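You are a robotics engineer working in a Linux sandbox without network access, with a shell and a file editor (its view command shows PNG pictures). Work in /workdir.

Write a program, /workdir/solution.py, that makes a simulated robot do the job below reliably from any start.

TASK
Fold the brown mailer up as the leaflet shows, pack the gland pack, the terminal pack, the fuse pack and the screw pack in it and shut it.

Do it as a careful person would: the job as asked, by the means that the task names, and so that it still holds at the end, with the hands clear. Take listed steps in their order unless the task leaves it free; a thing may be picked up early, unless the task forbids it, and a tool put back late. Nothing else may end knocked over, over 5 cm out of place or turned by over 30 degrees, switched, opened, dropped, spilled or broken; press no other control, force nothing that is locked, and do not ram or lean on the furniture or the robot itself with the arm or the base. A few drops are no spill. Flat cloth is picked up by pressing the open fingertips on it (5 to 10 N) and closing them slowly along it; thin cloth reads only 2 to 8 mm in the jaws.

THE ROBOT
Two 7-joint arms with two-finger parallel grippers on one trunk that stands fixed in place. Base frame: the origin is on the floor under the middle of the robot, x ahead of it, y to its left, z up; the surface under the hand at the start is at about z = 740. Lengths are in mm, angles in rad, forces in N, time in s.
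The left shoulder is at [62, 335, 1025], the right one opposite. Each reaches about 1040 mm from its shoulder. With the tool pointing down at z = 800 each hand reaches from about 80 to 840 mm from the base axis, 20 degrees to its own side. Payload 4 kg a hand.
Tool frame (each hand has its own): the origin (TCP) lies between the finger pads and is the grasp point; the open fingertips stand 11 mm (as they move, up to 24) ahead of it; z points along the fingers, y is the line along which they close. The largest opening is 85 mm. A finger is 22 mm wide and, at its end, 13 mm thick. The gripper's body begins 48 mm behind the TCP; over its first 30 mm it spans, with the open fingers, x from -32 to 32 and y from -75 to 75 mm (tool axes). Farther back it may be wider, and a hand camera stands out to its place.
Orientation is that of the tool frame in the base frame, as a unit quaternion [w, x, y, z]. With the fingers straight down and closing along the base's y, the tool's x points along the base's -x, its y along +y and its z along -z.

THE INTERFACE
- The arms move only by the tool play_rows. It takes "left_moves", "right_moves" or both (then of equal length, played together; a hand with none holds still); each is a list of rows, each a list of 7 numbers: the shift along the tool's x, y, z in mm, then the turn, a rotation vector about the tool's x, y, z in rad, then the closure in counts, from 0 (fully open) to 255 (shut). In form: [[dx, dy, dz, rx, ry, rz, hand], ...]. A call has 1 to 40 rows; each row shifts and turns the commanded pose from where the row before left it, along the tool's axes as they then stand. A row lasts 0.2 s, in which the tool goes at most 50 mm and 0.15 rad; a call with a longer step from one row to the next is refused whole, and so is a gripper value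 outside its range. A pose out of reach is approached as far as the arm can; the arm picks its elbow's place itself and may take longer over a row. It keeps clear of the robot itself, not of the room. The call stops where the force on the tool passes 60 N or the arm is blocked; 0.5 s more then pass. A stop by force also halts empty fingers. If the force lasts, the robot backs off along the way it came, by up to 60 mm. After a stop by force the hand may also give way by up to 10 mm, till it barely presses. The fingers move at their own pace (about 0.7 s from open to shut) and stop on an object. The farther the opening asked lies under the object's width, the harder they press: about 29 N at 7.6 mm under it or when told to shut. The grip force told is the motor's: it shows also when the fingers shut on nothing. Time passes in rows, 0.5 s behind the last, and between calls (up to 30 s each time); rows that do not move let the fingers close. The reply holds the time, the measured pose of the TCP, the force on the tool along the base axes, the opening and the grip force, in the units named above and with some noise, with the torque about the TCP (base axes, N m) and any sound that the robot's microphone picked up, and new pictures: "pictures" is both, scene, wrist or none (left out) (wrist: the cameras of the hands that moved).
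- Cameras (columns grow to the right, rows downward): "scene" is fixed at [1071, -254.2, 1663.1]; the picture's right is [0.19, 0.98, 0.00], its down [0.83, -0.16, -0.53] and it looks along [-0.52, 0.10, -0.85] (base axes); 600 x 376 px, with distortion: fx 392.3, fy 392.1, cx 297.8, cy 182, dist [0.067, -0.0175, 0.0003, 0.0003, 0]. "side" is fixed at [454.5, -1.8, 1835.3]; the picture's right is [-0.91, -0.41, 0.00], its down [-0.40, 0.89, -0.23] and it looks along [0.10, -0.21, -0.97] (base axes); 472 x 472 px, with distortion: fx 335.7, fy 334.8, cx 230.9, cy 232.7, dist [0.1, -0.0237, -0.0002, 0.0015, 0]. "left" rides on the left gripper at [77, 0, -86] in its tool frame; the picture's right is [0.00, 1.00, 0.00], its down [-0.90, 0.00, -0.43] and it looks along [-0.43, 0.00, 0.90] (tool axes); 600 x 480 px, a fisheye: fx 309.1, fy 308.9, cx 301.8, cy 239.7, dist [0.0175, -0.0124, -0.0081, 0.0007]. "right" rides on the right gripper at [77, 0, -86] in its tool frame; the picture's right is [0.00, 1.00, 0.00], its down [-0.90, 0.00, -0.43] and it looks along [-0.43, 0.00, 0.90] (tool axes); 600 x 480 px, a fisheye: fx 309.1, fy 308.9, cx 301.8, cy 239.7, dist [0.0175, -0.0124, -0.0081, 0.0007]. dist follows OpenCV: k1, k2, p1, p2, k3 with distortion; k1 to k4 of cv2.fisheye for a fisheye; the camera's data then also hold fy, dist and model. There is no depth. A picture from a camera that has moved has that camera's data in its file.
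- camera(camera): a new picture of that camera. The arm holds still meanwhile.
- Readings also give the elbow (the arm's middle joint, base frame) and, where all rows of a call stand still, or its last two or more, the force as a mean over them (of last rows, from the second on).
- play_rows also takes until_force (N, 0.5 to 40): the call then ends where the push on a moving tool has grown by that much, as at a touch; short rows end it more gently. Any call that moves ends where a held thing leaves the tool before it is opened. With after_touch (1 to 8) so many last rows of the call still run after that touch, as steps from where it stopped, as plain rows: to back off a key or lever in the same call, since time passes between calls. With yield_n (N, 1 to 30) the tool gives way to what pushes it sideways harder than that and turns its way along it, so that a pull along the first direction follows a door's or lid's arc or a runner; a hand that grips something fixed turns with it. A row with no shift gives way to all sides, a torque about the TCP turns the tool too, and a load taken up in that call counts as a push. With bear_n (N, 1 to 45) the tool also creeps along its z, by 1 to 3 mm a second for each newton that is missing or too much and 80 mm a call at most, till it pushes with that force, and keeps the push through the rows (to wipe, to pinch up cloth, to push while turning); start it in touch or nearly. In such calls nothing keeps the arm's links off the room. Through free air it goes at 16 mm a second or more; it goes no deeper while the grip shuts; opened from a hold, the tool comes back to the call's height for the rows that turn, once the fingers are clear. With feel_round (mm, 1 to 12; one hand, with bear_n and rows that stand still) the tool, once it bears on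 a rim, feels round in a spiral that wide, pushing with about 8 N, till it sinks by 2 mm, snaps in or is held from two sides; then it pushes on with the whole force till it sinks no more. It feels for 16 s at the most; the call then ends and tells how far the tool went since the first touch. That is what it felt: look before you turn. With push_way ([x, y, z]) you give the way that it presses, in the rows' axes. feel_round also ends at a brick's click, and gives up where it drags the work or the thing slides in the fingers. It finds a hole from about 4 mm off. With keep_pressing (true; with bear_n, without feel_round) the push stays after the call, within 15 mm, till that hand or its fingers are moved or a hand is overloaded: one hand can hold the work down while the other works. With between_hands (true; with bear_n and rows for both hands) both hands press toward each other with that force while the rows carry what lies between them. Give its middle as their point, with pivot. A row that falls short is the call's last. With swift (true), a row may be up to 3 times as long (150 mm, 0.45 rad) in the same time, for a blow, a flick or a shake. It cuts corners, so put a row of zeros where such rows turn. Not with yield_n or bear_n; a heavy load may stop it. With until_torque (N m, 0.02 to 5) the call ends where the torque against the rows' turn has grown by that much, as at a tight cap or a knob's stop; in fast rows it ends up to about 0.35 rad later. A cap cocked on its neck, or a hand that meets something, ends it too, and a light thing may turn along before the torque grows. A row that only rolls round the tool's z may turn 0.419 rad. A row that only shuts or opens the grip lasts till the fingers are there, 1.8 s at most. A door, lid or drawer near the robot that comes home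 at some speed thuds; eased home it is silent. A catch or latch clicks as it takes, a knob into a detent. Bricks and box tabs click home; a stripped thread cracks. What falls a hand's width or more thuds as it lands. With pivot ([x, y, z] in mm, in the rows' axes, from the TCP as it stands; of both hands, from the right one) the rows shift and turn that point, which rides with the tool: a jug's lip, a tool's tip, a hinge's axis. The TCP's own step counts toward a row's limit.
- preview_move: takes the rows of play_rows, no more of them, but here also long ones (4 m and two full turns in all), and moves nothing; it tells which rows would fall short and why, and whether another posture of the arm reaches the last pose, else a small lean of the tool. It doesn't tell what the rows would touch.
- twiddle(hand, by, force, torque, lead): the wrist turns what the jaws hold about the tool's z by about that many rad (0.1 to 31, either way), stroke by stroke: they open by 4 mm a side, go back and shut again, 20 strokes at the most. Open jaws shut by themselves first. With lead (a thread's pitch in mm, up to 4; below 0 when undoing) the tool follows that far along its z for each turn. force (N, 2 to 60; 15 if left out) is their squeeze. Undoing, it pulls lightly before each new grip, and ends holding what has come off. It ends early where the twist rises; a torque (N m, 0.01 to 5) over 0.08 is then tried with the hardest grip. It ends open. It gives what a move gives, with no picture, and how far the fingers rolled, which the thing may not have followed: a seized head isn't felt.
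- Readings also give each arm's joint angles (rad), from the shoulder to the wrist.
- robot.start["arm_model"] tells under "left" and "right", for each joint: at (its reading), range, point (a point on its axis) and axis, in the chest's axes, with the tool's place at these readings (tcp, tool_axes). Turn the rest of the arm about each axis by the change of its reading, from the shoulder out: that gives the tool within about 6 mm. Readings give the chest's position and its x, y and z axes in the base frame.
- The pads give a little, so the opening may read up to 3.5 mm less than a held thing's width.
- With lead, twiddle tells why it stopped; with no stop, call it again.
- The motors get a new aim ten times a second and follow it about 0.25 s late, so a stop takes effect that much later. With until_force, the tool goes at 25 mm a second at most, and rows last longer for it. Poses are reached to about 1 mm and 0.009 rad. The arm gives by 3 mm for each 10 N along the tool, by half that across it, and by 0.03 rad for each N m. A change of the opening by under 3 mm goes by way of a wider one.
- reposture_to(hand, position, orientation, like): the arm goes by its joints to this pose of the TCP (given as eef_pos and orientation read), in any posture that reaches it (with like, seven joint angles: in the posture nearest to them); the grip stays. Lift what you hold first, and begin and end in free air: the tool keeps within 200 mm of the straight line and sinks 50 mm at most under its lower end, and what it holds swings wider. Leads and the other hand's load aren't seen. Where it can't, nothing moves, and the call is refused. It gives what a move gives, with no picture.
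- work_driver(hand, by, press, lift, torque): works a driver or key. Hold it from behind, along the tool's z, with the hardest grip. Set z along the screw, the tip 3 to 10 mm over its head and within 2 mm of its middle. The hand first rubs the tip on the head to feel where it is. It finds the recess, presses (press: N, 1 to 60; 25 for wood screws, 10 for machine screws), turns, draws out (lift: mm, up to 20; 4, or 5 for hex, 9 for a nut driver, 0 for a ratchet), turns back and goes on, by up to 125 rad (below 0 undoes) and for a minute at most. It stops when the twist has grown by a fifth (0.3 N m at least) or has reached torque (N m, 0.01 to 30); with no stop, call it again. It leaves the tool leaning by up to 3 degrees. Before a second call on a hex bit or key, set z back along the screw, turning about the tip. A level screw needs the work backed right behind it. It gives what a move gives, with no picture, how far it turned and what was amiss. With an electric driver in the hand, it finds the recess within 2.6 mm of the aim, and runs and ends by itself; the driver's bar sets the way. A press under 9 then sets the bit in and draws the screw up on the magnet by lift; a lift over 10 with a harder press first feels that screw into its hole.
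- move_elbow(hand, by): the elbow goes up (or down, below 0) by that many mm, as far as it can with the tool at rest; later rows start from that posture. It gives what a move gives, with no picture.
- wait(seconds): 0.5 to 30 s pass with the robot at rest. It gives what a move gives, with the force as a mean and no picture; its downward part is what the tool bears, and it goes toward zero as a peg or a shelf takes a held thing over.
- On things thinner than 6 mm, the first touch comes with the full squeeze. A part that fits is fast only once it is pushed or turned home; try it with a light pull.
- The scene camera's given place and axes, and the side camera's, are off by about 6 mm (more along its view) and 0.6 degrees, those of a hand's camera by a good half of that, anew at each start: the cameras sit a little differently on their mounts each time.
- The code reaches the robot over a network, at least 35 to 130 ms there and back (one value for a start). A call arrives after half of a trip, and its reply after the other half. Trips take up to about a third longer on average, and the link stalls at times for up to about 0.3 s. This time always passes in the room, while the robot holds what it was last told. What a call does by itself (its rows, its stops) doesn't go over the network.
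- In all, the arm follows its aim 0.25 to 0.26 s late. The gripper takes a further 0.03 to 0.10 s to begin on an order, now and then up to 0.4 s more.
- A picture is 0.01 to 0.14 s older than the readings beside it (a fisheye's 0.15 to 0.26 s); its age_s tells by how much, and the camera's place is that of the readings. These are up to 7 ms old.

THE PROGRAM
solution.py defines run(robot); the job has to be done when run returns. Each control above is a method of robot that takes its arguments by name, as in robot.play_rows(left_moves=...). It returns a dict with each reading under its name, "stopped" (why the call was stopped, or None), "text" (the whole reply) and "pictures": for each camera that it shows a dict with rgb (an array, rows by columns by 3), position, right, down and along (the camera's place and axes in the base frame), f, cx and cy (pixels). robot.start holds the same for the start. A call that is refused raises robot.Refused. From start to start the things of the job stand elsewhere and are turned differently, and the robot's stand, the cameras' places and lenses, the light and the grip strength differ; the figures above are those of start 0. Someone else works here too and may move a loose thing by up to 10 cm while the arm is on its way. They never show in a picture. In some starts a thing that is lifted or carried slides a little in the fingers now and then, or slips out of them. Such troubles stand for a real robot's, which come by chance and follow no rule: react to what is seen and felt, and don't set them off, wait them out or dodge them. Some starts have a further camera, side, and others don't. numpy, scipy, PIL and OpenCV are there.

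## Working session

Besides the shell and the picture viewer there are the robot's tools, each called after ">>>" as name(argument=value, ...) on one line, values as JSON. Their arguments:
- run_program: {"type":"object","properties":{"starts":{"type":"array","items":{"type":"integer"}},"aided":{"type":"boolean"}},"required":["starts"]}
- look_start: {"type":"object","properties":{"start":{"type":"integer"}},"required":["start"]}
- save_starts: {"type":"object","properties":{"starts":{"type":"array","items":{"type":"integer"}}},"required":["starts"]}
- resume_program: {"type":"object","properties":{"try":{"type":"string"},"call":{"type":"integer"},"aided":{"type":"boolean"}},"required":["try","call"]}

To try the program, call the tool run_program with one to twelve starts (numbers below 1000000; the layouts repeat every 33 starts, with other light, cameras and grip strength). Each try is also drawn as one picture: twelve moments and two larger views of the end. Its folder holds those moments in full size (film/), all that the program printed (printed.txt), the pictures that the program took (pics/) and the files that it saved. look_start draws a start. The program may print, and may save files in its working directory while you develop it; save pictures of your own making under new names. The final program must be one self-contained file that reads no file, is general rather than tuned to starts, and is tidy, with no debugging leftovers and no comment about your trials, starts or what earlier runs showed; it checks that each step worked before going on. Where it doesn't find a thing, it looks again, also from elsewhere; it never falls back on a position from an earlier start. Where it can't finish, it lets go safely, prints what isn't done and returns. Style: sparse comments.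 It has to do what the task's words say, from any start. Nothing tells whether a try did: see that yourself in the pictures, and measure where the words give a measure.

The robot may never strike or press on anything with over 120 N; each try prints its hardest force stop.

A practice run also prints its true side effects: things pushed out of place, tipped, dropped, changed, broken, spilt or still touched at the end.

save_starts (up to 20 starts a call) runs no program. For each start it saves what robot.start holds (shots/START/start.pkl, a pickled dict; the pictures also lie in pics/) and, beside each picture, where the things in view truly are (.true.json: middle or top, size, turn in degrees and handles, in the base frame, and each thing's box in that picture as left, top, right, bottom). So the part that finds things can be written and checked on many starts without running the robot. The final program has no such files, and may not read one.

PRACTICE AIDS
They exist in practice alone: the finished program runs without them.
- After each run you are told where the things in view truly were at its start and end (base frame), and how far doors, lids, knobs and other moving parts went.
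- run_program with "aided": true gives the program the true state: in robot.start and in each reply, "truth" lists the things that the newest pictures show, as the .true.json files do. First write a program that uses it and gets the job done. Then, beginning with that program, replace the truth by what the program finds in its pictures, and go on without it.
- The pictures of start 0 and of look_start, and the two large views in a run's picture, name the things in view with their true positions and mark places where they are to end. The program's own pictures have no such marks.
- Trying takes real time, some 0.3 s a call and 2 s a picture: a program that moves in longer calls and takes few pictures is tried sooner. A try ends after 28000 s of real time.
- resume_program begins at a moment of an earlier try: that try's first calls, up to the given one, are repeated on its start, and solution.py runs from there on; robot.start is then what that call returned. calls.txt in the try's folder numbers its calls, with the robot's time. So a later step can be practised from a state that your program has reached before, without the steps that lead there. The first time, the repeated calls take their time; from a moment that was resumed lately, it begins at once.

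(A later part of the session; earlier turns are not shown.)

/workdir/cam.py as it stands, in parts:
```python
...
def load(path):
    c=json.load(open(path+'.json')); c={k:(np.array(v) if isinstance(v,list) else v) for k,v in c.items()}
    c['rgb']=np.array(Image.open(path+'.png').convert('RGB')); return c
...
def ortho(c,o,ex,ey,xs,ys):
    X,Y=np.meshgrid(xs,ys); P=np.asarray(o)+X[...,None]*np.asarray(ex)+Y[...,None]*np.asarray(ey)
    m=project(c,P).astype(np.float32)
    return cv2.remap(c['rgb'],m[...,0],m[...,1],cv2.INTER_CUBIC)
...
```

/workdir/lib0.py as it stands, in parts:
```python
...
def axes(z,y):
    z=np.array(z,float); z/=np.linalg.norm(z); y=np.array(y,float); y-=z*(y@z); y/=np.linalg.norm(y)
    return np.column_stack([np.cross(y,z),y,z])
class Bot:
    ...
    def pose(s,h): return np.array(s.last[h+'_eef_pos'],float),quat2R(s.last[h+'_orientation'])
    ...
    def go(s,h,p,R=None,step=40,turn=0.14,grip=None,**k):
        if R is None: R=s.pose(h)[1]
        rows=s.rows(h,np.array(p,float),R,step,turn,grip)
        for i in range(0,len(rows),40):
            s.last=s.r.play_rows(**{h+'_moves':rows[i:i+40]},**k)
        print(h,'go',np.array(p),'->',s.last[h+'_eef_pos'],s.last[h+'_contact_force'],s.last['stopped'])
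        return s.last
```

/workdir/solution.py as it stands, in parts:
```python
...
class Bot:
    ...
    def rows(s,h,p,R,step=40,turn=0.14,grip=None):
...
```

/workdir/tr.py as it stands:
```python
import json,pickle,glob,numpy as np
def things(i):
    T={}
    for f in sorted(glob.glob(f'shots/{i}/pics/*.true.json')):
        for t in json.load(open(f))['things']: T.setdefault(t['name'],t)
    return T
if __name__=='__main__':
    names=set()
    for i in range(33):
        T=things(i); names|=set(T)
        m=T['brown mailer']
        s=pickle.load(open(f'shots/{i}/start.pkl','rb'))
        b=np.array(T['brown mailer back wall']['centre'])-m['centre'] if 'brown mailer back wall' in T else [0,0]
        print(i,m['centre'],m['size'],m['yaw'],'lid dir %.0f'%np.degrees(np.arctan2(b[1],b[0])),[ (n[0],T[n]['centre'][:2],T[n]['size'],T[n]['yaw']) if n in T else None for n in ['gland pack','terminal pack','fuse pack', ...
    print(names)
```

View /workdir/v/a.png

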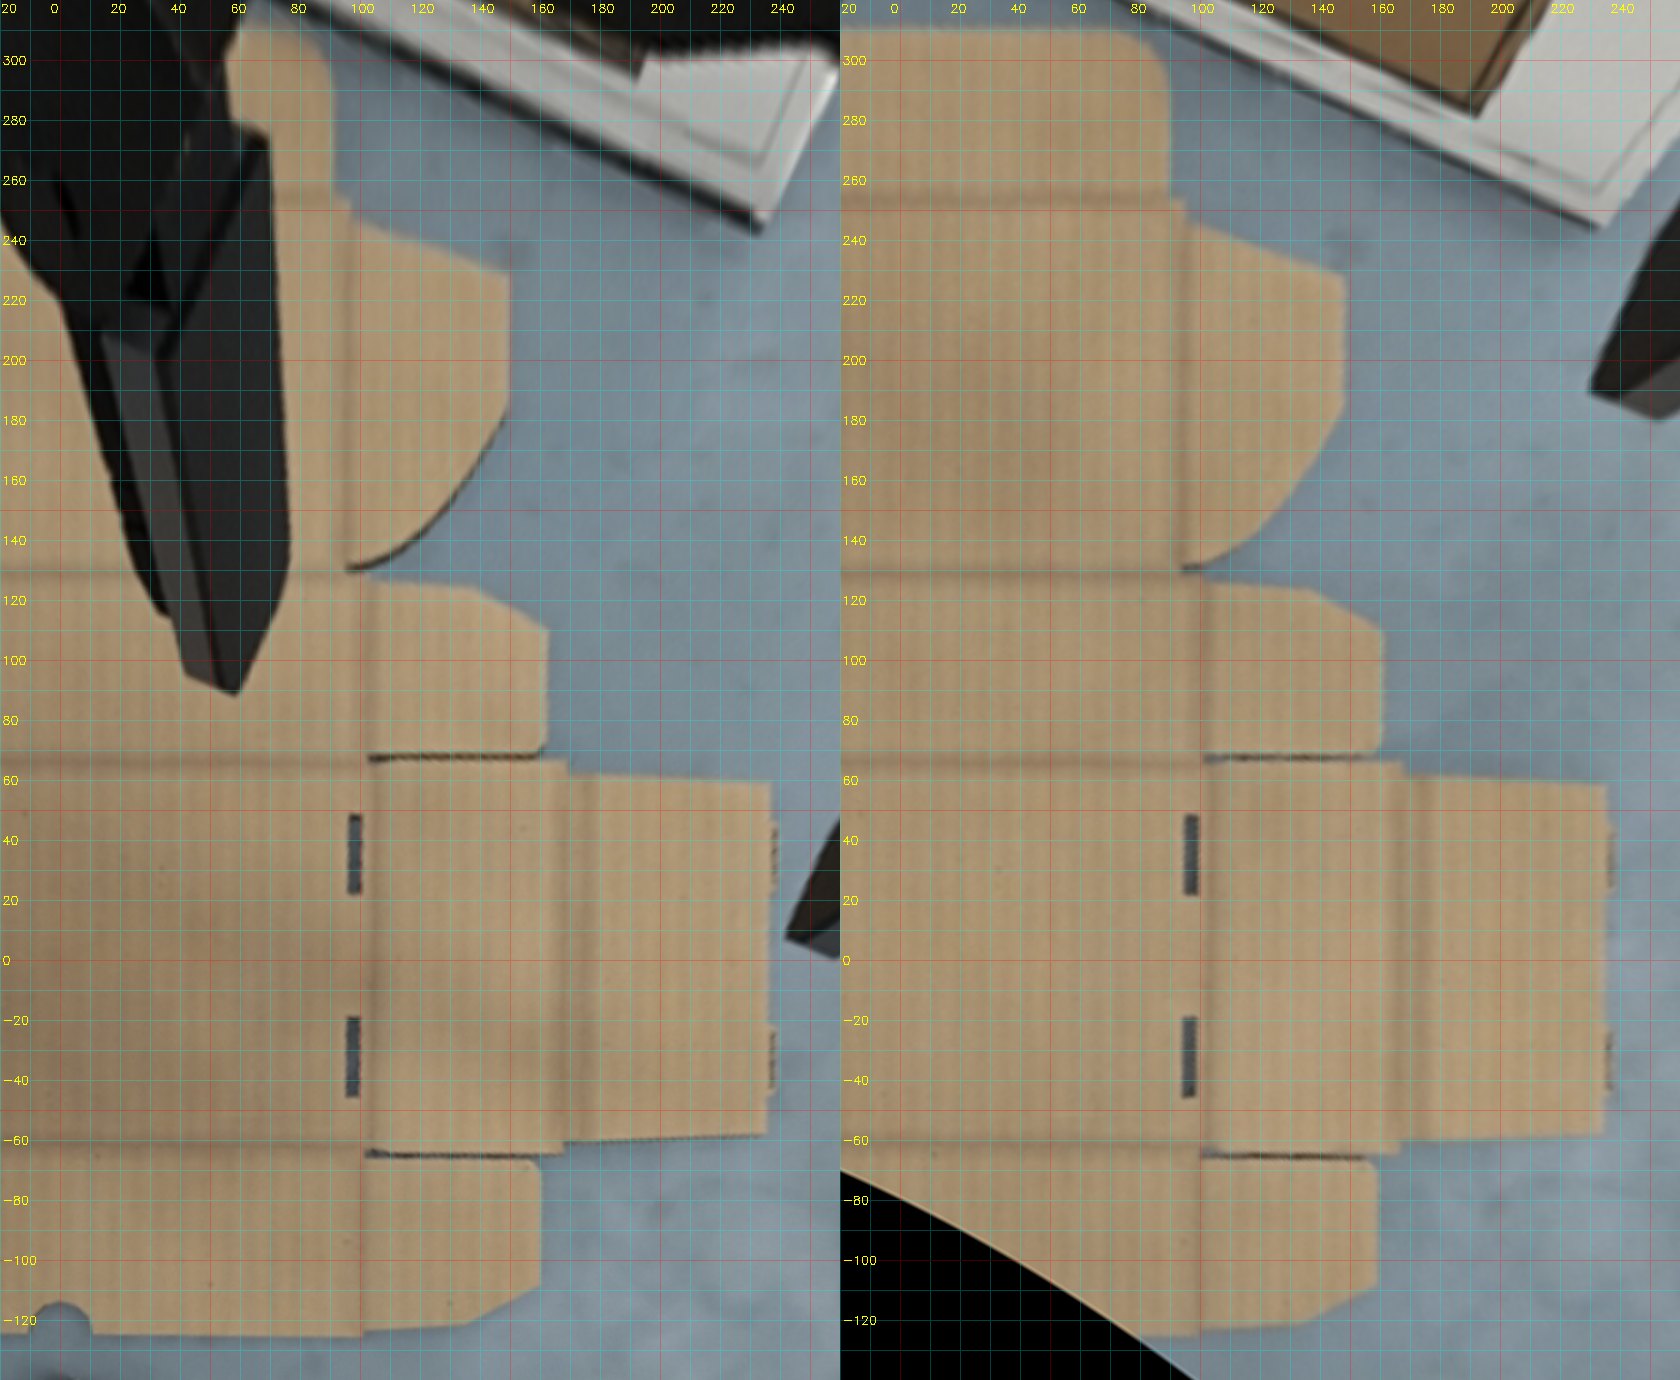

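View /workdir/v/b.png

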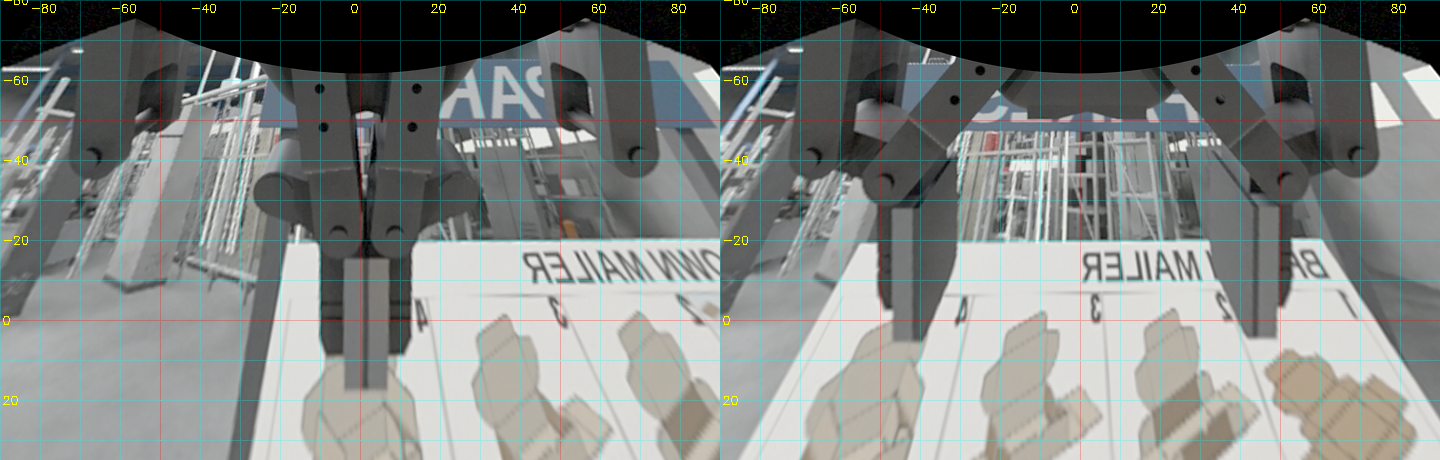

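```bash
cd /workdir
cat > e1.py <<'E'
import time
def run(robot):
    b=Bot(robot)
    h='right'
    b.go(h,[500,-450,950],axes([0,0,-1],[1,0,0])@Rot.from_rotvec([0,0,np.pi]).as_matrix(),grip=255)
    R0=b.pose(h)[1]; print(R0, b.last['right_joint angles'])
    R0=axes([0,0,-1],[-1,0,0])
    for g in (255,0):
      for ax,ang in [(0,0),(0,15),(0,30),(0,45),(0,60),(1,20),(1,40),(1,60),(1,75)]:
        if g==0 and (ax,ang) not in [(0,0),(0,20),(0,45),(1,40)]: continue
        rv=np.zeros(3); rv[ax]=np.radians(ang)*(1 if ax==0 else -1)
        R=R0@Rot.from_rotvec(rv).as_matrix()
        b.go(h,[400,-450,830],R,grip=g)
        b.go(h,[400,-450,830 if g==0 or (ang>=45 and ax==0) else 785],R,grip=g)
        t=time.time()
        b.go(h,[400,-450,740],R,step=3,until_force=2)
        r=robot.wait(seconds=1); b.last=r
        p,Rm=b.pose(h)
        print('##',g,ax,ang,p,Rm[2],r[h+'_contact_force'],r[h+'_wrist_torque'],r[h+'_opening'],'t',time.time()-t,r['time_s'])
        b.go(h,[400,-450,830],R)
    print('truth' in r, len(r.get('truth',[])))
    b.go(h,[400,-450,790],R0,grip=255)
    b.go(h,[400,-450,760],R0,step=3)
    for i in range(3):
        r=robot.play_rows(right_moves=[[0,0,0,0,0,0,255]]*3); print(r['right_eef_pos'],r['right_contact_force'])
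    r=robot.play_rows(right_moves=[[0,0,-10,0,0,0,255]]+[[0,0,0,0,0,0,255]]*3); print(r['right_eef_pos'],r['right_contact_force']); print(r['text'])
E
cat lib0.py e1.py > solution.py
```

```text
(no output)
```

>>> run_program(starts=[14], aided=true)

```text
start 14: the program ran to its end; ended at 111 s after 71 calls; force stops 0; side effects: none; picture: runs/004_start14/film.png
truly, at the start (base frame, mm): brown mailer middle [437.0, -38.0, 741.0], turned -96.0 degrees; gland pack middle [496.0, 247.0, 751.0], turned 35.0 degrees; brown mailer inside top [441.0, -39.0, 743.0], turned -96.0 degrees; terminal pack middle [546.0, -385.0, 750.0], turned 39.0 degrees; fuse pack middle [529.0, 384.0, 749.0], turned -34.0 degrees; screw pack middle [570.0, -290.0, 749.0], turned -126.0 degrees; brown mailer right inner wall middle [415.0, -241.0, 741.0], turned to 0.0 degrees (shut 90.0, open 0.0); brown mailer right wall top middle [419.0, -207.0, 741.0], turned to 0.0 degrees (shut 90.0, open 0.0); brown mailer right back ear middle [517.0, -177.0, 741.0], turned to 0.0 degrees (shut 90.0, open 0.0); brown mailer right outer wall middle [422.0, -173.0, 741.0], turned to 0.0 degrees (shut 90.0, open 0.0); brown mailer left inner wall middle [459.0, 164.0, 741.0], turned to 0.0 degrees (shut 90.0, open 0.0); brown mailer right lid wing middle [614.0, -174.0, 741.0], turned to 0.0 degrees (shut 90.0, open 0.0); brown mailer left wall top middle [455.0, 130.0, 741.0], turned to 0.0 degrees (shut 90.0, open 0.0); brown mailer right front ear middle [329.0, -156.0, 741.0], turned to -0.0 degrees (shut 90.0, open 0.0); brown mailer left outer wall middle [452.0, 96.0, 741.0], turned to 0.0 degrees (shut 90.0, open 0.0); brown mailer left back ear middle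 [545.0, 79.0, 741.0], turned to 0.0 degrees (shut 90.0, open 0.0)
truly, at the end (base frame, mm): brown mailer middle [437.0, -38.0, 741.0], turned -96.0 degrees; gland pack middle [496.0, 247.0, 751.0], turned 35.0 degrees; brown mailer inside top [441.0, -39.0, 743.0], turned -96.0 degrees; terminal pack middle [546.0, -385.0, 750.0], turned 39.0 degrees; fuse pack middle [529.0, 384.0, 749.0], turned -34.0 degrees; screw pack middle [570.0, -290.0, 749.0], turned -126.0 degrees; brown mailer right inner wall middle [415.0, -241.0, 741.0], turned to 0.0 degrees (shut 90.0, open 0.0); brown mailer right wall top middle [419.0, -207.0, 741.0], turned to 0.0 degrees (shut 90.0, open 0.0); brown mailer right outer wall middle [422.0, -173.0, 741.0], turned to 0.0 degrees (shut 90.0, open 0.0); brown mailer left inner wall middle [459.0, 164.0, 741.0], turned to 0.0 degrees (shut 90.0, open 0.0); brown mailer right back ear middle [517.0, -177.0, 741.0], turned to 0.0 degrees (shut 90.0, open 0.0); brown mailer left wall top middle [455.0, 130.0, 741.0], turned to 0.0 degrees (shut 90.0, open 0.0); brown mailer right front ear middle [329.0, -156.0, 741.0], turned to -0.0 degrees (shut 90.0, open 0.0); brown mailer left outer wall middle [452.0, 96.0, 741.0], turned to 0.0 degrees (shut 90.0, open 0.0); brown mailer left back ear middle [545.0, 79.0, 741.0], turned to 0.0 degrees (shut 90.0, open 0.0); brown mailer left front ear middle [357.0, 100.0, 741.0], turned to -0.0 degrees (shut 90.0, open 0.0)
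truly, parts that move: brown mailer right inner wall turns from 90 (shut) to 0 (open) degrees: 0 at the start, 0 to 0 on the way, 0 at the end; brown mailer right wall top turns from 90 (shut) to 0 (open) degrees: 0 at the start, 0 to 0 on the way, 0 at the end; brown mailer right back ear turns from 90 (shut) to 0 (open) degrees: 0 at the start, 0 to 0 on the way, 0 at the end; brown mailer right outer wall turns from 90 (shut) to 0 (open) degrees: 0 at the start, 0 to 0 on the way, 0 at the end; brown mailer left inner wall turns from 90 (shut) to 0 (open) degrees: 0 at the start, 0 to 0 on the way, 0 at the end; brown mailer right lid wing turns from 90 (shut) to 0 (open) degrees: 0 at the start, 0 to 0 on the way, 0 at the end; brown mailer left wall top turns from 90 (shut) to 0 (open) degrees: 0 at the start, 0 to 0 on the way, 0 at the end; brown mailer right front ear turns from 90 (shut) to 0 (open) degrees: -0 at the start, -0 to -0 on the way, -0 at the end
 force on the tool changed by as much as was asked; the commanded pose now lies on the row's line, as far along as the tool got
## 0 0 0 [ 399.7 -449.3  750.6] [ 0.  0. -1.] [-0.2, 0.1, 0.7] [0.0, 0.02, 0.02] 85.2 t 5.726069450378418 82.4
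right go [ 400 -450  830] -> [400.3, -450.9, 830.7] [0.7, 1.1, -0.6] None
right go [ 400 -450  830] -> [399.6, -451.2, 830.4] [0.5, -0.5, -0.3] None
right go [ 400 -450  830] -> [399.6, -451.2, 830.2] [0.7, -0.5, 0.6] None
right go [ 400 -450  740] -> [398.8, -451.9, 828.3] [0.3, -0.1, -0.4] None
## 0 0 45 [ 398.8 -451.9  828.3] [-0.   -0.49 -0.87] [0.0, 0.2, -1.0] [0.05, -0.02, 0.01] 85.2 t 4.387219429016113 89.0
right go [ 400 -450  830] -> [398.4, -452.8, 828.4] [-0.9, -0.1, -0.8] None
right go [ 400 -450  830] -> [399.4, -449.6, 831.1] [-0.5, -0.2, 0.0] None
right go [ 400 -450  830] -> [400.5, -450.0, 829.5] [0.6, 0.7, -0.1] None
right go [ 400 -450  740] -> [400.7, -449.9, 755.3] [0.5, -0.1, 0.8] stopped in row 27 (right hand): the force on the tool changed by as much as was asked; the commanded pose now lies on the row's line, as far along as the tool got
## 0 1 40 [ 400.7 -449.9  755.4] [-0.64  0.   -0.76] [-0.5, -0.1, 0.4] [-0.01, 0.02, -0.01] 85.2 t 10.196998834609985 100.4
right go [ 400 -450  830] -> [399.9, -449.9, 831.0] [-0.1, -0.4, 0.0] None
True 16
right go [ 400 -450  790] -> [400.6, -449.1, 789.4] [1.2, 0.9, -0.1] None
right go [ 400 -450  760] -> [398.9, -450.1, 763.7] [-0.5, 0.7, 10.3] None
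[398.9, -450.1, 763.7] [-1.6, 1.0, 9.6]
[398.9, -450.1, 763.7] [-0.1, 2.9, 10.0]
[398.9, -450.1, 763.7] [-0.9, 1.7, 9.5]
[398.4, -450.6, 770.0] [-1.0, -0.6, 0.2]
time_s: 110.5
left_eef_pos: [499.9, 213.0, 1029.3]
left_orientation: [0.0, 0.0, 1.0, 0.0]
left_contact_force: [1.0, 0.4, 0.4]
left_mean force: [-0.06, 0.22, 0.22]
left_wrist_torque: [-0.01, -0.04, 0.0]
left_opening: 85.2
left_grasp_force: 0.1
left_joint angles: [-0.251, 0.483, -0.808, 1.436, 0.349, 1.37, 2.573]
left_elbow: [244.3, 384.3, 1401.3]
right_eef_pos: [398.4, -450.6, 770.0]
right_orientation: [0.003, 0.707, -0.707, -0.002]
right_contact_force: [-1.0, -0.6, 0.2]
right_mean force: [-0.01, -0.07, 0.22]
right_wrist_torque: [0.01, -0.03, 0.0]
right_opening: 0.0
right_grasp_force: 22.4
right_joint angles: [-0.119, 0.62, 0.305, 2.149, 2.724, -0.435, 2.323]
right_elbow: [303.5, -363.7, 1365.6]
right joints allow a turn about the tool's z of: [6.283, -1.047]
chest position: [0.1, 0.2, 1025.1]
chest axes: [[1.0, 0.0, 0.0], [0.0, 1.0, 0.0], [0.0, 0.0, 1.0]]
```

```bash
cd /workdir; d=$(ls -d runs/* | tail -1); grep '##' $d/printed.txt; tail -28 $d/printed.txt | grep -v "^left\|chest"
```

```text
## 255 0 0 [ 468.  -379.8  930. ] [-0.   -0.01 -1.  ] [-0.1, 0.6, -0.5] [0.04, 0.0, -0.02] 0.0 t 5.956463098526001 10.0
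## 255 0 15 [ 445.6 -386.7  892.6] [-0.01 -0.08 -1.  ] [-0.4, -0.1, -0.3] [0.01, 0.01, 0.01] 0.0 t 4.276393890380859 17.6
## 255 0 30 [ 415.2 -399.8  845.4] [-0.02 -0.24 -0.97] [0.0, 0.3, -0.1] [-0.02, 0.01, 0.01] 0.0 t 5.680504560470581 25.8
## 255 0 45 [ 408.4 -408.   840.3] [-0.02 -0.32 -0.95] [-0.8, -0.1, 0.0] [-0.01, -0.04, 0.0] 0.0 t 3.238741397857666 30.9
## 255 0 60 [ 425.5 -437.5  817.4] [-0.1  -0.51 -0.85] [-0.5, -0.1, 0.4] [0.04, 0.0, -0.02] 0.0 t 9.131242752075195 42.8
## 255 1 20 [ 399.9 -449.6  766.2] [-0.35 -0.   -0.94] [-0.4, 0.3, -0.4] [0.01, 0.02, 0.02] 0.0 t 2.714756965637207 51.4
## 255 1 40 [ 400.  -450.   765.3] [-0.64  0.   -0.77] [0.1, -0.2, 0.4] [-0.03, 0.03, 0.04] 0.0 t 2.7697978019714355 58.4
## 255 1 60 [ 399.8 -449.6  773.7] [-0.87  0.   -0.5 ] [-0.1, 0.2, -0.7] [0.01, 0.03, 0.03] 0.0 t 2.6363513469696045 64.9
## 255 1 75 [ 402.2 -445.2  794.8] [-0.94  0.   -0.34] [0.5, -0.8, 0.0] [-0.03, 0.01, -0.02] 0.0 t 2.016418933868408 70.5
## 0 0 0 [ 399.7 -449.3  750.6] [ 0.  0. -1.] [-0.2, 0.1, 0.7] [0.0, 0.02, 0.02] 85.2 t 5.726069450378418 82.4
## 0 0 45 [ 398.8 -451.9  828.3] [-0.   -0.49 -0.87] [0.0, 0.2, -1.0] [0.05, -0.02, 0.01] 85.2 t 4.387219429016113 89.0
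## 0 1 40 [ 400.7 -449.9  755.4] [-0.64  0.   -0.76] [-0.5, -0.1, 0.4] [-0.01, 0.02, -0.01] 85.2 t 10.196998834609985 100.4
right go [ 400 -450  790] -> [400.6, -449.1, 789.4] [1.2, 0.9, -0.1] None
right go [ 400 -450  760] -> [398.9, -450.1, 763.7] [-0.5, 0.7, 10.3] None
[398.9, -450.1, 763.7] [-1.6, 1.0, 9.6]
[398.9, -450.1, 763.7] [-0.1, 2.9, 10.0]
[398.9, -450.1, 763.7] [-0.9, 1.7, 9.5]
[398.4, -450.6, 770.0] [-1.0, -0.6, 0.2]
time_s: 110.5
right_eef_pos: [398.4, -450.6, 770.0]
right_orientation: [0.003, 0.707, -0.707, -0.002]
right_contact_force: [-1.0, -0.6, 0.2]
right_mean force: [-0.01, -0.07, 0.22]
right_wrist_torque: [0.01, -0.03, 0.0]
right_opening: 0.0
right_grasp_force: 22.4
right_joint angles: [-0.119, 0.62, 0.305, 2.149, 2.724, -0.435, 2.323]
right_elbow: [303.5, -363.7, 1365.6]
right joints allow a turn about the tool's z of: [6.283, -1.047]
```

```bash
cd /workdir; cat > kin.py <<'E'
import numpy as np,pickle
from scipy.spatial.transform import Rotation as Rot
np.set_printoptions(suppress=True,precision=2,linewidth=200)
S=pickle.load(open('/workdir/shots/0/start.pkl','rb'))
def rod(a,t):
    K=np.array([[0,-a[2],a[1]],[a[2],0,-a[0]],[-a[1],a[0],0]]); return np.eye(3)+np.sin(t)*K+(1-np.cos(t))*K@K
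class Arm:
    def __init__(s,h,S=S):
        m=S['arm_model'][h]; s.at=np.array(m['at']); s.rng=np.array(m['range']); s.pt=np.array(m['point'])+[0,0,1024.7]
        s.ax=np.array(m['axis']); s.ax/=np.linalg.norm(s.ax,axis=1)[:,None]; s.tcp=np.array(m['tcp'])+[0,0,1024.7]; s.R=np.array(m['tool_axes']).T
    def fk(s,q):
        R=np.eye(3); t=np.zeros(3); P=[];A=[]
        for i in range(7):
            P.append(R@s.pt[i]+t); A.append(R@s.ax[i]); Q=rod(s.ax[i],q[i]-s.at[i])
            t=t+R@(s.pt[i]-Q@s.pt[i]); R=R@Q
        return R@s.tcp+t,R@s.R,np.array(P),np.array(A)
    def ik(s,p,R,q,ref=None,it=60):
        q=np.array(q,float); mid=s.rng.mean(1); half=np.diff(s.rng,axis=1)[:,0]/2
        for k in range(it):
            p0,R0,P,A=s.fk(q); e=np.r_[(p-p0)/300,Rot.from_matrix(R@R0.T).as_rotvec()]
            J=np.vstack([np.cross(A,p0-P).T/300,A.T]); Ji=J.T@np.linalg.inv(J@J.T+1e-4*np.eye(6))
            g=-0.1*(q-ref) if ref is not None else 0*q
            g=g-0.3*((q-mid)/half)**9
            d=Ji@e+(np.eye(7)-Ji@J)@g*(k<it-8)
            q=np.clip(q+d*min(1,0.3/(abs(d).max()+1e-9)),s.rng[:,0],s.rng[:,1])
        return q,np.linalg.norm(e)
def tool(az,lean=0,toward=0):
    """x azimuth az (deg) when upright; the body then leans by `lean` toward azimuth `toward`"""
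    a=np.radians(az); R=np.array([[np.cos(a),np.sin(a),0],[np.sin(a),-np.cos(a),0],[0,0,-1]])
    t=np.radians(toward); return rod([-np.sin(t),np.cos(t),0],np.radians(lean))@R
if __name__=='__main__':
  for h in ('left','right'):
    A=Arm(h); sg=1 if h=='left' else -1
    print(h,np.linalg.norm(np.diff(np.vstack([A.pt,A.tcp]),axis=0),axis=1))
    for x in (350,500,650):
      for lean,tw in [(0,0),(30,90),(60,90),(80,90),(30,180),(60,180),(30,0),(60,0),(30,-90)]:
        q0=A.at.copy(); q0[6]=0
        q,e=A.ik(np.array([x,sg*80,790.]),tool(0,lean,tw*sg),q0,ref=q0)
        print(x,lean,tw,q,'%.3f'%e,A.fk(q)[2][3].round())
E
python3 kin.py
```

```text
left [128.51 210.45 210.46 208.58 105.93 167.4  142.1 ]
350 0 0 [ 0.69  0.59 -0.02  2.06  0.02  0.5  -0.73] 0.000 [ 242.  185. 1375.]
350 30 90 [-0.21  0.78 -0.74  2.31 -0.1   0.02 -0.21] 0.000 [ 345.  399. 1326.]
350 60 90 [-0.77  1.41 -1.    2.32  0.21 -0.01  0.07] 0.000 [ 353.  624. 1096.]
350 80 90 [-0.98  1.79 -0.99  2.18 -0.03  0.26  0.62] 0.000 [281. 677. 937.]
350 30 180 [ 1.52  0.68  0.62  2.41 -0.61 -0.14 -0.45] 0.000 [  80.   64. 1350.]
350 60 180 [ 0.8   1.41 -0.93  2.44  1.82  2.04 -3.05] 0.256 [ 353.   37. 1098.]
350 30 0 [ 0.38  0.86 -0.21  1.62 -0.12  1.13 -0.48] 0.000 [ 358.  217. 1300.]
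350 60 0 [ 0.29  1.24 -0.28  1.16 -0.18  1.71 -0.45] 0.000 [ 442.  222. 1163.]
350 30 -90 [ 0.96  0.83  0.02  1.67  0.32  1.1  -1.15] 0.000 [ 242.   79. 1310.]
500 0 0 [ 0.47  0.77 -0.08  1.62  0.08  0.76 -0.58] 0.000 [ 323.  204. 1328.]
500 30 90 [-0.15  0.85 -0.55  1.83 -0.25  0.43  0.01] 0.000 [ 371.  382. 1304.]
500 60 90 [-0.64  1.35 -0.98  1.84 -0.21  0.4   0.38] 0.000 [ 384.  580. 1123.]
500 80 90 [-0.72  1.6  -0.95  1.73 -0.48  0.63  0.82] 0.000 [ 371.  613. 1017.]
500 30 180 [ 1.09  0.73  0.52  2.1  -0.32 -0.02 -0.43] 0.000 [ 197.   82. 1336.]
500 60 180 [ 1.25  1.03  0.38  2.32 -0.79 -0.89 -0.4 ] 0.000 [ 178.  -11. 1241.]
500 30 0 [ 0.31  1.11 -0.21  1.   -0.03  1.52 -0.44] 0.000 [ 420.  221. 1213.]
500 60 0 [ 0.39  1.83 -0.41  0.03 -0.04  2.04 -0.53] 0.490 [439. 179. 921.]
500 30 -90 [ 0.76  0.99  0.04  1.25  0.36  1.28 -0.9 ] 0.000 [ 318.   90. 1255.]
650 0 0 [ 0.35  1.04 -0.13  1.01  0.12  1.1  -0.47] 0.000 [ 402.  212. 1240.]
650 30 90 [-0.04  1.04 -0.42  1.24 -0.22  0.82 -0.02] 0.000 [ 421.  352. 1239.]
650 60 90 [-0.37  1.32 -0.73  1.25 -0.46  0.84  0.44] 0.000 [ 437.  484. 1132.]
650 80 90 [-0.44  1.56 -0.81  1.13 -0.61  1.04  0.68] 0.000 [ 437.  516. 1034.]
650 30 180 [ 0.75  0.85  0.37  1.67 -0.03  0.2  -0.53] 0.000 [ 297.  118. 1300.]
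650 60 180 [ 0.9   1.02  0.35  1.98 -0.64 -0.73 -0.16] 0.000 [ 287.   51. 1243.]
650 30 0 [ 0.39  1.87 -0.2   0.03  0.02  2.04 -0.36] 0.896 [434. 182. 902.]
650 60 0 [ 0.52  2.2  -0.42  0.03 -0.14  2.04 -0.65] 1.575 [359. 164. 780.]
650 30 -90 [ 0.61  1.33  0.04  0.46  0.39  1.66 -0.62] 0.000 [ 398.  101. 1126.]
right [128.51 210.47 210.54 208.54 105.93 167.4  142.1 ]
350 0 0 [ 1.15  0.65  0.63  2.07 -0.66  0.62 -0.06] 0.000 [ 171.  -97. 1357.]
350 30 90 [ 0.89  0.76  0.82  2.35 -1.58  1.03  1.18] 0.000 [ 249. -106. 1327.]
350 60 90 [ 0.34  1.08  0.54  2.36 -1.64  1.53  1.77] 0.000 [ 413. -211. 1221.]
350 80 90 [ 0.    1.31  0.23  2.21 -1.5   1.59  1.95] 0.000 [ 467. -334. 1131.]
350 30 180 [ 1.5   0.67  0.59  2.41 -0.72 -0.16 -0.34] 0.000 [  85.  -67. 1352.]
350 60 180 [ 2.01  1.19  0.7   2.49 -0.95 -0.5  -0.8 ] 0.000 [ -99.   28. 1178.]
350 30 0 [ 0.84  0.9   0.55  1.64 -0.62  1.31 -0.  ] 0.000 [ 286.  -87. 1284.]
350 60 0 [ 0.56  1.22  0.31  1.17 -0.56  1.84 -0.12] 0.000 [ 398. -123. 1165.]
350 30 -90 [ 1.45  0.99  0.87  1.69 -0.35  1.11 -0.51] 0.000 [ 109.   21. 1252.]
500 0 0 [ 0.91  0.84  0.66  1.64 -0.63  0.88  0.  ] 0.000 [ 260.  -85. 1302.]
500 30 90 [ 0.55  0.81  0.51  1.86 -1.26  0.94  0.81] 0.000 [ 325. -175. 1313.]
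500 60 90 [ 0.24  1.05  0.42  1.87 -1.55  1.41  1.3 ] 0.000 [ 417. -249. 1232.]
500 80 90 [-0.01  1.26  0.17  1.75 -1.51  1.57  1.45] 0.000 [ 461. -339. 1152.]
500 30 180 [ 1.08  0.73  0.51  2.1  -0.59 -0.03 -0.15] 0.000 [ 199.  -84. 1336.]
500 60 180 [ 1.44  1.11  0.64  2.32 -0.64 -0.72 -0.65] 0.000 [ 116.   44. 1209.]
500 30 0 [ 0.61  1.13  0.54  1.02 -0.59  1.63 -0.09] 0.000 [ 376. -115. 1200.]
500 60 0 [-0.36  1.23  0.49  2.43 -2.29  1.48 -2.36] 2.777 [ 430. -476. 1163.]
500 30 -90 [ 1.14  1.13  0.87  1.28 -0.33  1.28 -0.4 ] 0.000 [ 226.   15. 1200.]
650 0 0 [ 0.67  1.09  0.67  1.03 -0.63  1.2  -0.06] 0.000 [ 359. -103. 1216.]
650 30 90 [ 0.37  1.02  0.43  1.27 -1.04  1.11  0.45] 0.000 [ 397. -204. 1243.]
650 60 90 [ 0.1   1.19  0.26  1.28 -1.39  1.35  0.86] 0.000 [ 449. -296. 1181.]
650 80 90 [-0.06  1.38  0.07  1.15 -1.45  1.53  0.97] 0.000 [ 473. -359. 1102.]
650 30 180 [ 0.86  0.89  0.56  1.67 -0.65  0.25  0.02] 0.000 [ 279.  -84. 1286.]
650 60 180 [ 1.07  1.09  0.6   1.99 -0.49 -0.61 -0.46] 0.000 [ 245.   -5. 1217.]
650 30 0 [ 1.05  1.44  1.4   1.2  -0.97  1.39 -3.05] 3.013 [ 279.   26. 1075.]
650 60 0 [ 0.4   1.5   0.23  0.03 -3.05 -2.04 -2.81] 0.946 [ 450. -173. 1052.]
650 30 -90 [ 0.76  1.38  0.88  0.48 -0.38  1.66 -0.4 ] 0.000 [ 364.  -49. 1101.]
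```

```bash
cd /workdir; cat > lib.py <<'E'
import numpy as np, cv2
from scipy.spatial.transform import Rotation as Rot
np.set_printoptions(suppress=True,precision=1,linewidth=220)
HANDS=('left','right')
def quat2R(q): return Rot.from_quat([q[1],q[2],q[3],q[0]]).as_matrix()
def R2quat(R):
    q=Rot.from_matrix(R).as_quat(); return [float(q[3]),float(q[0]),float(q[1]),float(q[2])]
def rot(a,deg): return Rot.from_rotvec(np.array(a,float)*np.radians(deg)).as_matrix()
def rz(d): return rot([0,0,1],d)
def tool(az,lean=0,toward=0):
    t=np.radians(toward); return rot([-np.sin(t),np.cos(t),0],lean)@rz(az)@np.diag([1.,-1,-1])
def cs(d): return np.cos(np.radians(d)),np.sin(np.radians(d))
class Bot:
    def __init__(s,robot):
        s.r=robot; s.last=robot.start; s.cmd={h:s.pose(h) for h in HANDS}
        s.grip={h:(255 if s.last[h+'_opening']<20 else 0) for h in HANDS}
    def pose(s,h): return np.array(s.last[h+'_eef_pos'],float),quat2R(s.last[h+'_orientation'])
    def force(s,h): return np.array(s.last.get(h+'_mean force',s.last[h+'_contact_force']))
    def play(s,paths,step=40,turn=0.14,hold=0,**k):
        """paths: hand -> list of (p,R[,grip]) in the base frame"""
        cur={h:s.cmd[h] for h in paths}; rows={h:[] for h in paths}; trace={h:[] for h in paths}
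        for i in range(max(len(w) for w in paths.values())):
            seg={}
            for h,w in paths.items():
                wp=w[min(i,len(w)-1)]
                if len(wp)>2: s.grip[h]=wp[2]
                seg[h]=(np.array(wp[0],float)-cur[h][0],Rot.from_matrix(cur[h][1].T@wp[1]).as_rotvec())
            n=int(max(1,*[np.ceil(max(np.linalg.norm(d)/step,np.linalg.norm(r)/turn)) for d,r in seg.values()]))
            for h,(d,r) in seg.items():
                for j in range(n):
                    p,R=cur[h]
                    rows[h].append([float(x) for x in (*(R.T@d/n),*(r/n))]+[int(s.grip[h])])
                    cur[h]=(p+d/n,R@Rot.from_rotvec(r/n).as_matrix()); trace[h].append(cur[h])
        for h in paths:
            rows[h]+=[[0.]*6+[int(s.grip[h])]]*hold; trace[h]+=[cur[h]]*hold
        N=len(rows[h])
        for i in range(0,N,40):
            s.last=s.r.play_rows(**{h+'_moves':rows[h][i:i+40] for h in paths},**k)
            for h in paths: s.cmd[h]=trace[h][min(N,i+40)-1]
            if s.last['stopped'] or 'bear_n' in k:
                for h in paths: s.cmd[h]=s.pose(h)
            if s.last['stopped']: break
        for h in paths:
            e=s.pose(h)[0]-trace[h][-1][0]; a=np.degrees(Rot.from_matrix(s.pose(h)[1].T@trace[h][-1][1]).magnitude())
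            if np.linalg.norm(e)>4 or a>2 or s.last['stopped']: print('   !',h,'off',e,'%.1f deg'%a,s.force(h),np.array(s.last[h+'_joint angles']),(s.last['stopped'] or '')[:70])
        extra=[l for l in s.last['text'].split('\n') if not l.startswith(('left_','right_','chest','time_s','left joints','right joints','stopped'))]
        if extra: print('   text:',extra)
        return s.last
    def go(s,h,p,R=None,grip=None,**k):
        return s.play({h:[(p,s.cmd[h][1] if R is None else R,s.grip[h] if grip is None else grip)]},**k)
    def repost(s,h,p,R,like=None):
        s.last=s.r.reposture_to(hand=h,position=[float(x) for x in p],orientation=R2quat(R),**({'like':like} if like else {})); s.cmd[h]=s.pose(h)
        print('repost',h,s.last[h+'_joint angles'],s.last['time_s'])
SHORT={'front wall':'F','back wall':'B','lid':'L','tuck flap':'T'}
def short(n):
    n=n[13:]
    return SHORT.get(n) or n[0]+''.join(w[0].upper() for w in n.split()[1:])
def angles(r): return {short(t['name']):t['now'] for t in r.get('truth',[]) if 'now' in t}
def mailer(r):
    T={t['name']:t for t in r['truth']}; m=T['brown mailer']; return np.array(m['centre']),m['yaw'],m['tilt']
def show(b,tag=''):
    r=b.last
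    try: m=mailer(r)
    except KeyError: m=None
    print(tag,'t%.0f'%r['time_s'],' '.join('%s=%.0f'%kv for kv in sorted(angles(r).items()) if abs(kv[1])>0.6),'|',m and (*m[0].astype(int).tolist(),m[1],m[2]),'L',b.force('left'),'R',b.force('right'))
E
cat > e1.py <<'E'
def run(robot):
    b=Bot(robot)
    c=np.array([437,-38,740.]); Q=rz(-96.2)
    W=lambda u,v,z: c+Q@[u,v,z]
    def tip(p,R,off=(0,0,24)): return W(*p)-Q@R@np.array(off), Q@R
    RL=tool(180,25,180); RR=tool(-90,0,0)
    b.repost('left',*tip((-50,30,150),tool(90,25,180)),like=[0,0.8,-0.5,1.8,0,0.5,0])
    RR=tool(90)
    b.repost('right',*tip((60,-140,150),RR),like=[0.5,0.8,0.5,1.8,-0.5,0.5,0])
    RL=tool(90,25,180)
    b.play({'left':[(*tip((-70,40,12),RL),255)],'right':[(*tip((60,-133,15),RR,(11,0,24)),255)]})
    b.go('left',tip((-70,40,0),RL)[0],step=2,until_force=3)
    print(b.pose('left')[0]-tip((-70,40,0),RL)[0])
    b.go('left',b.cmd['left'][0]-[0,0,5],hold=3); show(b,'hold')
    b.go('right',tip((60,-133,-3),RR,(11,0,24))[0],step=2,until_force=2)
    z0=b.pose('right')[0][2]-764; print('table',z0)
    b.go('right',tip((60,-133,0.7),RR,(11,0,24))[0],hold=2); print(b.pose('right')[0])
    b.go('right',tip((60,-120,0.7),RR,(11,0,24))[0],step=1,until_force=4); show(b,'edge')
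    e=Q.T@(b.pose('right')[0]-c); print('edge at',e+[0,11,-24])
    v0=e[1]+11
    for a in (3,6,10,15,20,30):
        co,si=cs(a)
        b.go('right',tip((60,v0+63*(1-co)+0.5,0.7+63*si*0.9),RR,(11,0,24))[0],step=3,hold=2,pictures='scene' if a==3 else 'none'); show(b,'a%d'%a)
    def arc(a,r=52):
        co,si=cs(a); return tip((60,-64-r*co-1.5*si,1.5+r*si-1.5*co),RR,(11,0,24) if a<=90 else (11,0,24))
    a0=30
    for top in (60,90,120,150):
        b.play({'right':[arc(a) for a in range(a0,top+1,10)]},hold=3); show(b,'top%d'%top)
        for back in (10,20,30,45,60):
            if top-back<25: break
            b.play({'right':[arc(a) for a in range(top-back+10,top-back-1,-5)]},hold=3); show(b,'  back%d'%(top-back)); a0=top-back
    b.last=robot.wait(seconds=5); show(b,'5s')
    b.last=robot.wait(seconds=15); show(b,'20s')
E
cat lib.py e1.py > solution.py
```

```text
(no output)
```

>>> run_program(starts=[14], aided=true)

```text
start 14: the program ran to its end; ended at 103 s after 38 calls; force stops 0; side effects: kit box is still touched; picture: runs/005_start14/film.png
truly, at the start (base frame, mm): brown mailer middle [437.0, -38.0, 741.0], turned -96.0 degrees; gland pack middle [496.0, 247.0, 751.0], turned 35.0 degrees; brown mailer inside top [441.0, -39.0, 743.0], turned -96.0 degrees; terminal pack middle [546.0, -385.0, 750.0], turned 39.0 degrees; fuse pack middle [529.0, 384.0, 749.0], turned -34.0 degrees; screw pack middle [570.0, -290.0, 749.0], turned -126.0 degrees; brown mailer right inner wall middle [415.0, -241.0, 741.0], turned to 0.0 degrees (shut 90.0, open 0.0); brown mailer right wall top middle [419.0, -207.0, 741.0], turned to 0.0 degrees (shut 90.0, open 0.0); brown mailer right back ear middle [517.0, -177.0, 741.0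], turned to 0.0 degrees (shut 90.0, open 0.0); brown mailer right outer wall middle [422.0, -173.0, 741.0], turned to 0.0 degrees (shut 90.0, open 0.0); brown mailer left inner wall middle [459.0, 164.0, 741.0], turned to 0.0 degrees (shut 90.0, open 0.0); brown mailer right lid wing middle [614.0, -174.0, 741.0], turned to 0.0 degrees (shut 90.0, open 0.0); brown mailer left wall top middle [455.0, 130.0, 741.0], turned to 0.0 degrees (shut 90.0, open 0.0); brown mailer right front ear middle [329.0, -156.0, 741.0], turned to -0.0 degrees (shut 90.0, open 0.0); brown mailer left outer wall middle [452.0, 96.0, 741.0], turned to 0.0 degrees (shut 90.0, open 0.0); brown mailer left back ear middle [545.0, 79.0, 741.0], turned to 0.0 degrees (shut 90.0, open 0.0)
truly, at the end (base frame, mm): brown mailer middle [441.0, -40.0, 741.0], turned -95.0 degrees; gland pack middle [496.0, 247.0, 751.0], turned 35.0 degrees; brown mailer inside top [445.0, -40.0, 743.0], turned -95.0 degrees; terminal pack middle [546.0, -385.0, 750.0], turned 39.0 degrees; fuse pack middle [529.0, 384.0, 749.0], turned -34.0 degrees; screw pack middle [570.0, -290.0, 749.0], turned -126.0 degrees; brown mailer left outer wall middle [452.0, 95.0, 741.0], turned to 0.0 degrees (shut 90.0, open 0.0); brown mailer left back ear middle [546.0, 81.0, 742.0], turned to 0.0 degrees (shut 90.0, open 0.0); brown mailer front wall middle [346.0, -32.0, 742.0], turned to 0.0 degrees (shut 90.0, open 0.0); brown mailer back wall middle [537.0, -48.0, 741.0], turned to 0.0 degrees (shut 90.0, open 0.0); brown mailer left wall top middle [455.0, 130.0, 742.0], turned to -0.0 degrees (shut 90.0, open 0.0); brown mailer right front ear middle [337.0, -160.0, 742.0], turned to 0.0 degrees (shut 90.0, open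 0.0); brown mailer left inner wall middle [458.0, 164.0, 742.0], turned to -0.0 degrees (shut 90.0, open 0.0); brown mailer right outer wall middle [430.0, -174.0, 742.0], turned to 0.0 degrees (shut 90.0, open 0.0); brown mailer left front ear middle [358.0, 96.0, 742.0], turned to 0.0 degrees (shut 90.0, open 0.0); brown mailer left lid wing middle [641.0, 60.0, 741.0], turned to 0.0 degrees (shut 90.0, open 0.0)
truly, parts that move: brown mailer right inner wall turns from 90 (shut) to 0 (open) degrees: 0 at the start, 0 to 0 on the way, 0 at the end; brown mailer right wall top turns from 90 (shut) to 0 (open) degrees: 0 at the start, 0 to 0 on the way, 0 at the end; brown mailer right back ear turns from 90 (shut) to 0 (open) degrees: 0 at the start, 0 to 0 on the way, 0 at the end; brown mailer right outer wall turns from 90 (shut) to 0 (open) degrees: 0 at the start, 0 to 0 on the way, 0 at the end; brown mailer left inner wall turns from 90 (shut) to 0 (open) degrees: 0 at the start, 0 to 0 on the way, -0 at the end; brown mailer right lid wing turns from 90 (shut) to 0 (open) degrees: 0 at the start, 0 to 0 on the way, 0 at the end; brown mailer left wall top turns from 90 (shut) to 0 (open) degrees: 0 at the start, 0 to 0 on the way, -0 at the end; brown mailer right front ear turns from 90 (shut) to 0 (open) degrees: -0 at the start, -0 to -0 on the way, 0 at the end
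 0.6] [ 1.   0.6  0.3  2.2 -0.5  0.4 -0.5] stopped in row 13 (right hand): the force on the tool changed by as mu
edge t31  | (441, -40, 741, -95.0, 0) L [0.4 0.2 2.6] R [0.2 0.6 0.6]
edge at [  60.2 -121.9    0.8]
a3 t32  | (441, -40, 741, -95.0, 0) L [0.7 0.2 2.5] R [-0.1 -0.   0.3]
a6 t33  | (441, -40, 741, -95.0, 0) L [0.4 0.4 2.5] R [ 0.  -0.   0.1]
a10 t34  | (441, -40, 741, -95.0, 0) L [1.3 0.2 2.3] R [0.1 0.  0.2]
a15 t36  | (441, -40, 741, -95.0, 0) L [0.8 0.2 2.3] R [0.1 0.2 0.1]
a20 t37  | (441, -40, 741, -95.0, 0) L [0.9 0.2 2.1] R [ 0.2  0.  -0.3]
a30 t39  | (441, -40, 741, -95.0, 0) L [0.7 0.  2.4] R [-0.1 -0.2 -0.2]
top60 t41  | (441, -40, 741, -95.0, 0) L [0.6 0.1 1.9] R [-0.1 -0.   0.3]
  back50 t43  | (441, -40, 741, -95.0, 0) L [ 0.6 -0.1  2. ] R [-0.  -0.2 -0.1]
  back40 t44  | (441, -40, 741, -95.0, 0) L [0.6 0.2 2. ] R [ 0.1 -0.4  0.1]
  back30 t46  | (441, -40, 741, -95.0, 0) L [0.7 0.2 2.3] R [ 0.   0.  -0.2]
top90 t49  | (441, -40, 741, -95.0, 0) L [ 0.7 -0.1  2.1] R [ 0.2 -0.1 -0.2]
  back80 t50  | (441, -40, 741, -95.0, 0) L [ 0.1 -0.1  2.3] R [-0.2  0.1 -0.1]
  back70 t52  | (441, -40, 741, -95.0, 0) L [ 0.3 -0.2  2.2] R [-0.1  0.2 -0. ]
  back60 t54  | (441, -40, 741, -95.0, 0) L [0.6 0.2 2.3] R [-0.2  0.1  0. ]
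  back45 t56  | (441, -40, 741, -95.0, 0) L [ 0.5 -0.1  2. ] R [-0.1  0.1 -0. ]
  back30 t58  | (441, -40, 741, -95.0, 0) L [0.3 0.1 2. ] R [ 0.1 -0.1  0. ]
top120 t61  | (441, -40, 741, -95.0, 0) L [ 0.3 -0.1  2.2] R [0.2 0.1 0.1]
  back110 t62  | (441, -40, 741, -95.0, 0) L [0.3 0.3 2.4] R [ 0.   0.1 -0.1]
  back100 t64  | (441, -40, 741, -95.0, 0) L [0.1 0.3 2.1] R [-0.2  0.1  0.2]
  back90 t66  | (441, -40, 741, -95.0, 0) L [ 0.2 -0.1  2.2] R [-0.   0.2 -0.1]
  back75 t68  | (441, -40, 741, -95.0, 0) L [0.2 0.  2.3] R [-0.3 -0.1 -0.1]
  back60 t70  | (441, -40, 741, -95.0, 0) L [0.1 0.2 2.4] R [-0.2 -0.  -0.5]
top150 t73  | (441, -40, 741, -95.0, 0) L [ 0.1 -0.1  2.1] R [ 0.2 -0.1 -0.5]
  back140 t74  | (441, -40, 741, -95.0, 0) L [ 0.2 -0.   2.2] R [ 0.2 -0.  -0.1]
  back130 t76  | (441, -40, 741, -95.0, 0) L [0.1 0.1 2.5] R [-0.3  0.3 -0.1]
  back120 t78  | (441, -40, 741, -95.0, 0) L [ 0.5 -0.3  2.5] R [-0.1  0.1 -0.2]
  back105 t80  | (441, -40, 741, -95.0, 0) L [0.3 0.  2.5] R [-0.1 -0.  -0. ]
  back90 t82  | (441, -40, 741, -95.0, 0) L [0.1 0.  2.4] R [-0.1 -0.2  0.1]
5s t87  | (441, -40, 741, -95.0, 0) L [0.1 0.  2.2] R [-0.  0. -0.]
20s t103  | (441, -40, 741, -95.0, 0) L [ 0.2 -0.   2.2] R [ 0.1 -0.  -0. ]
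```

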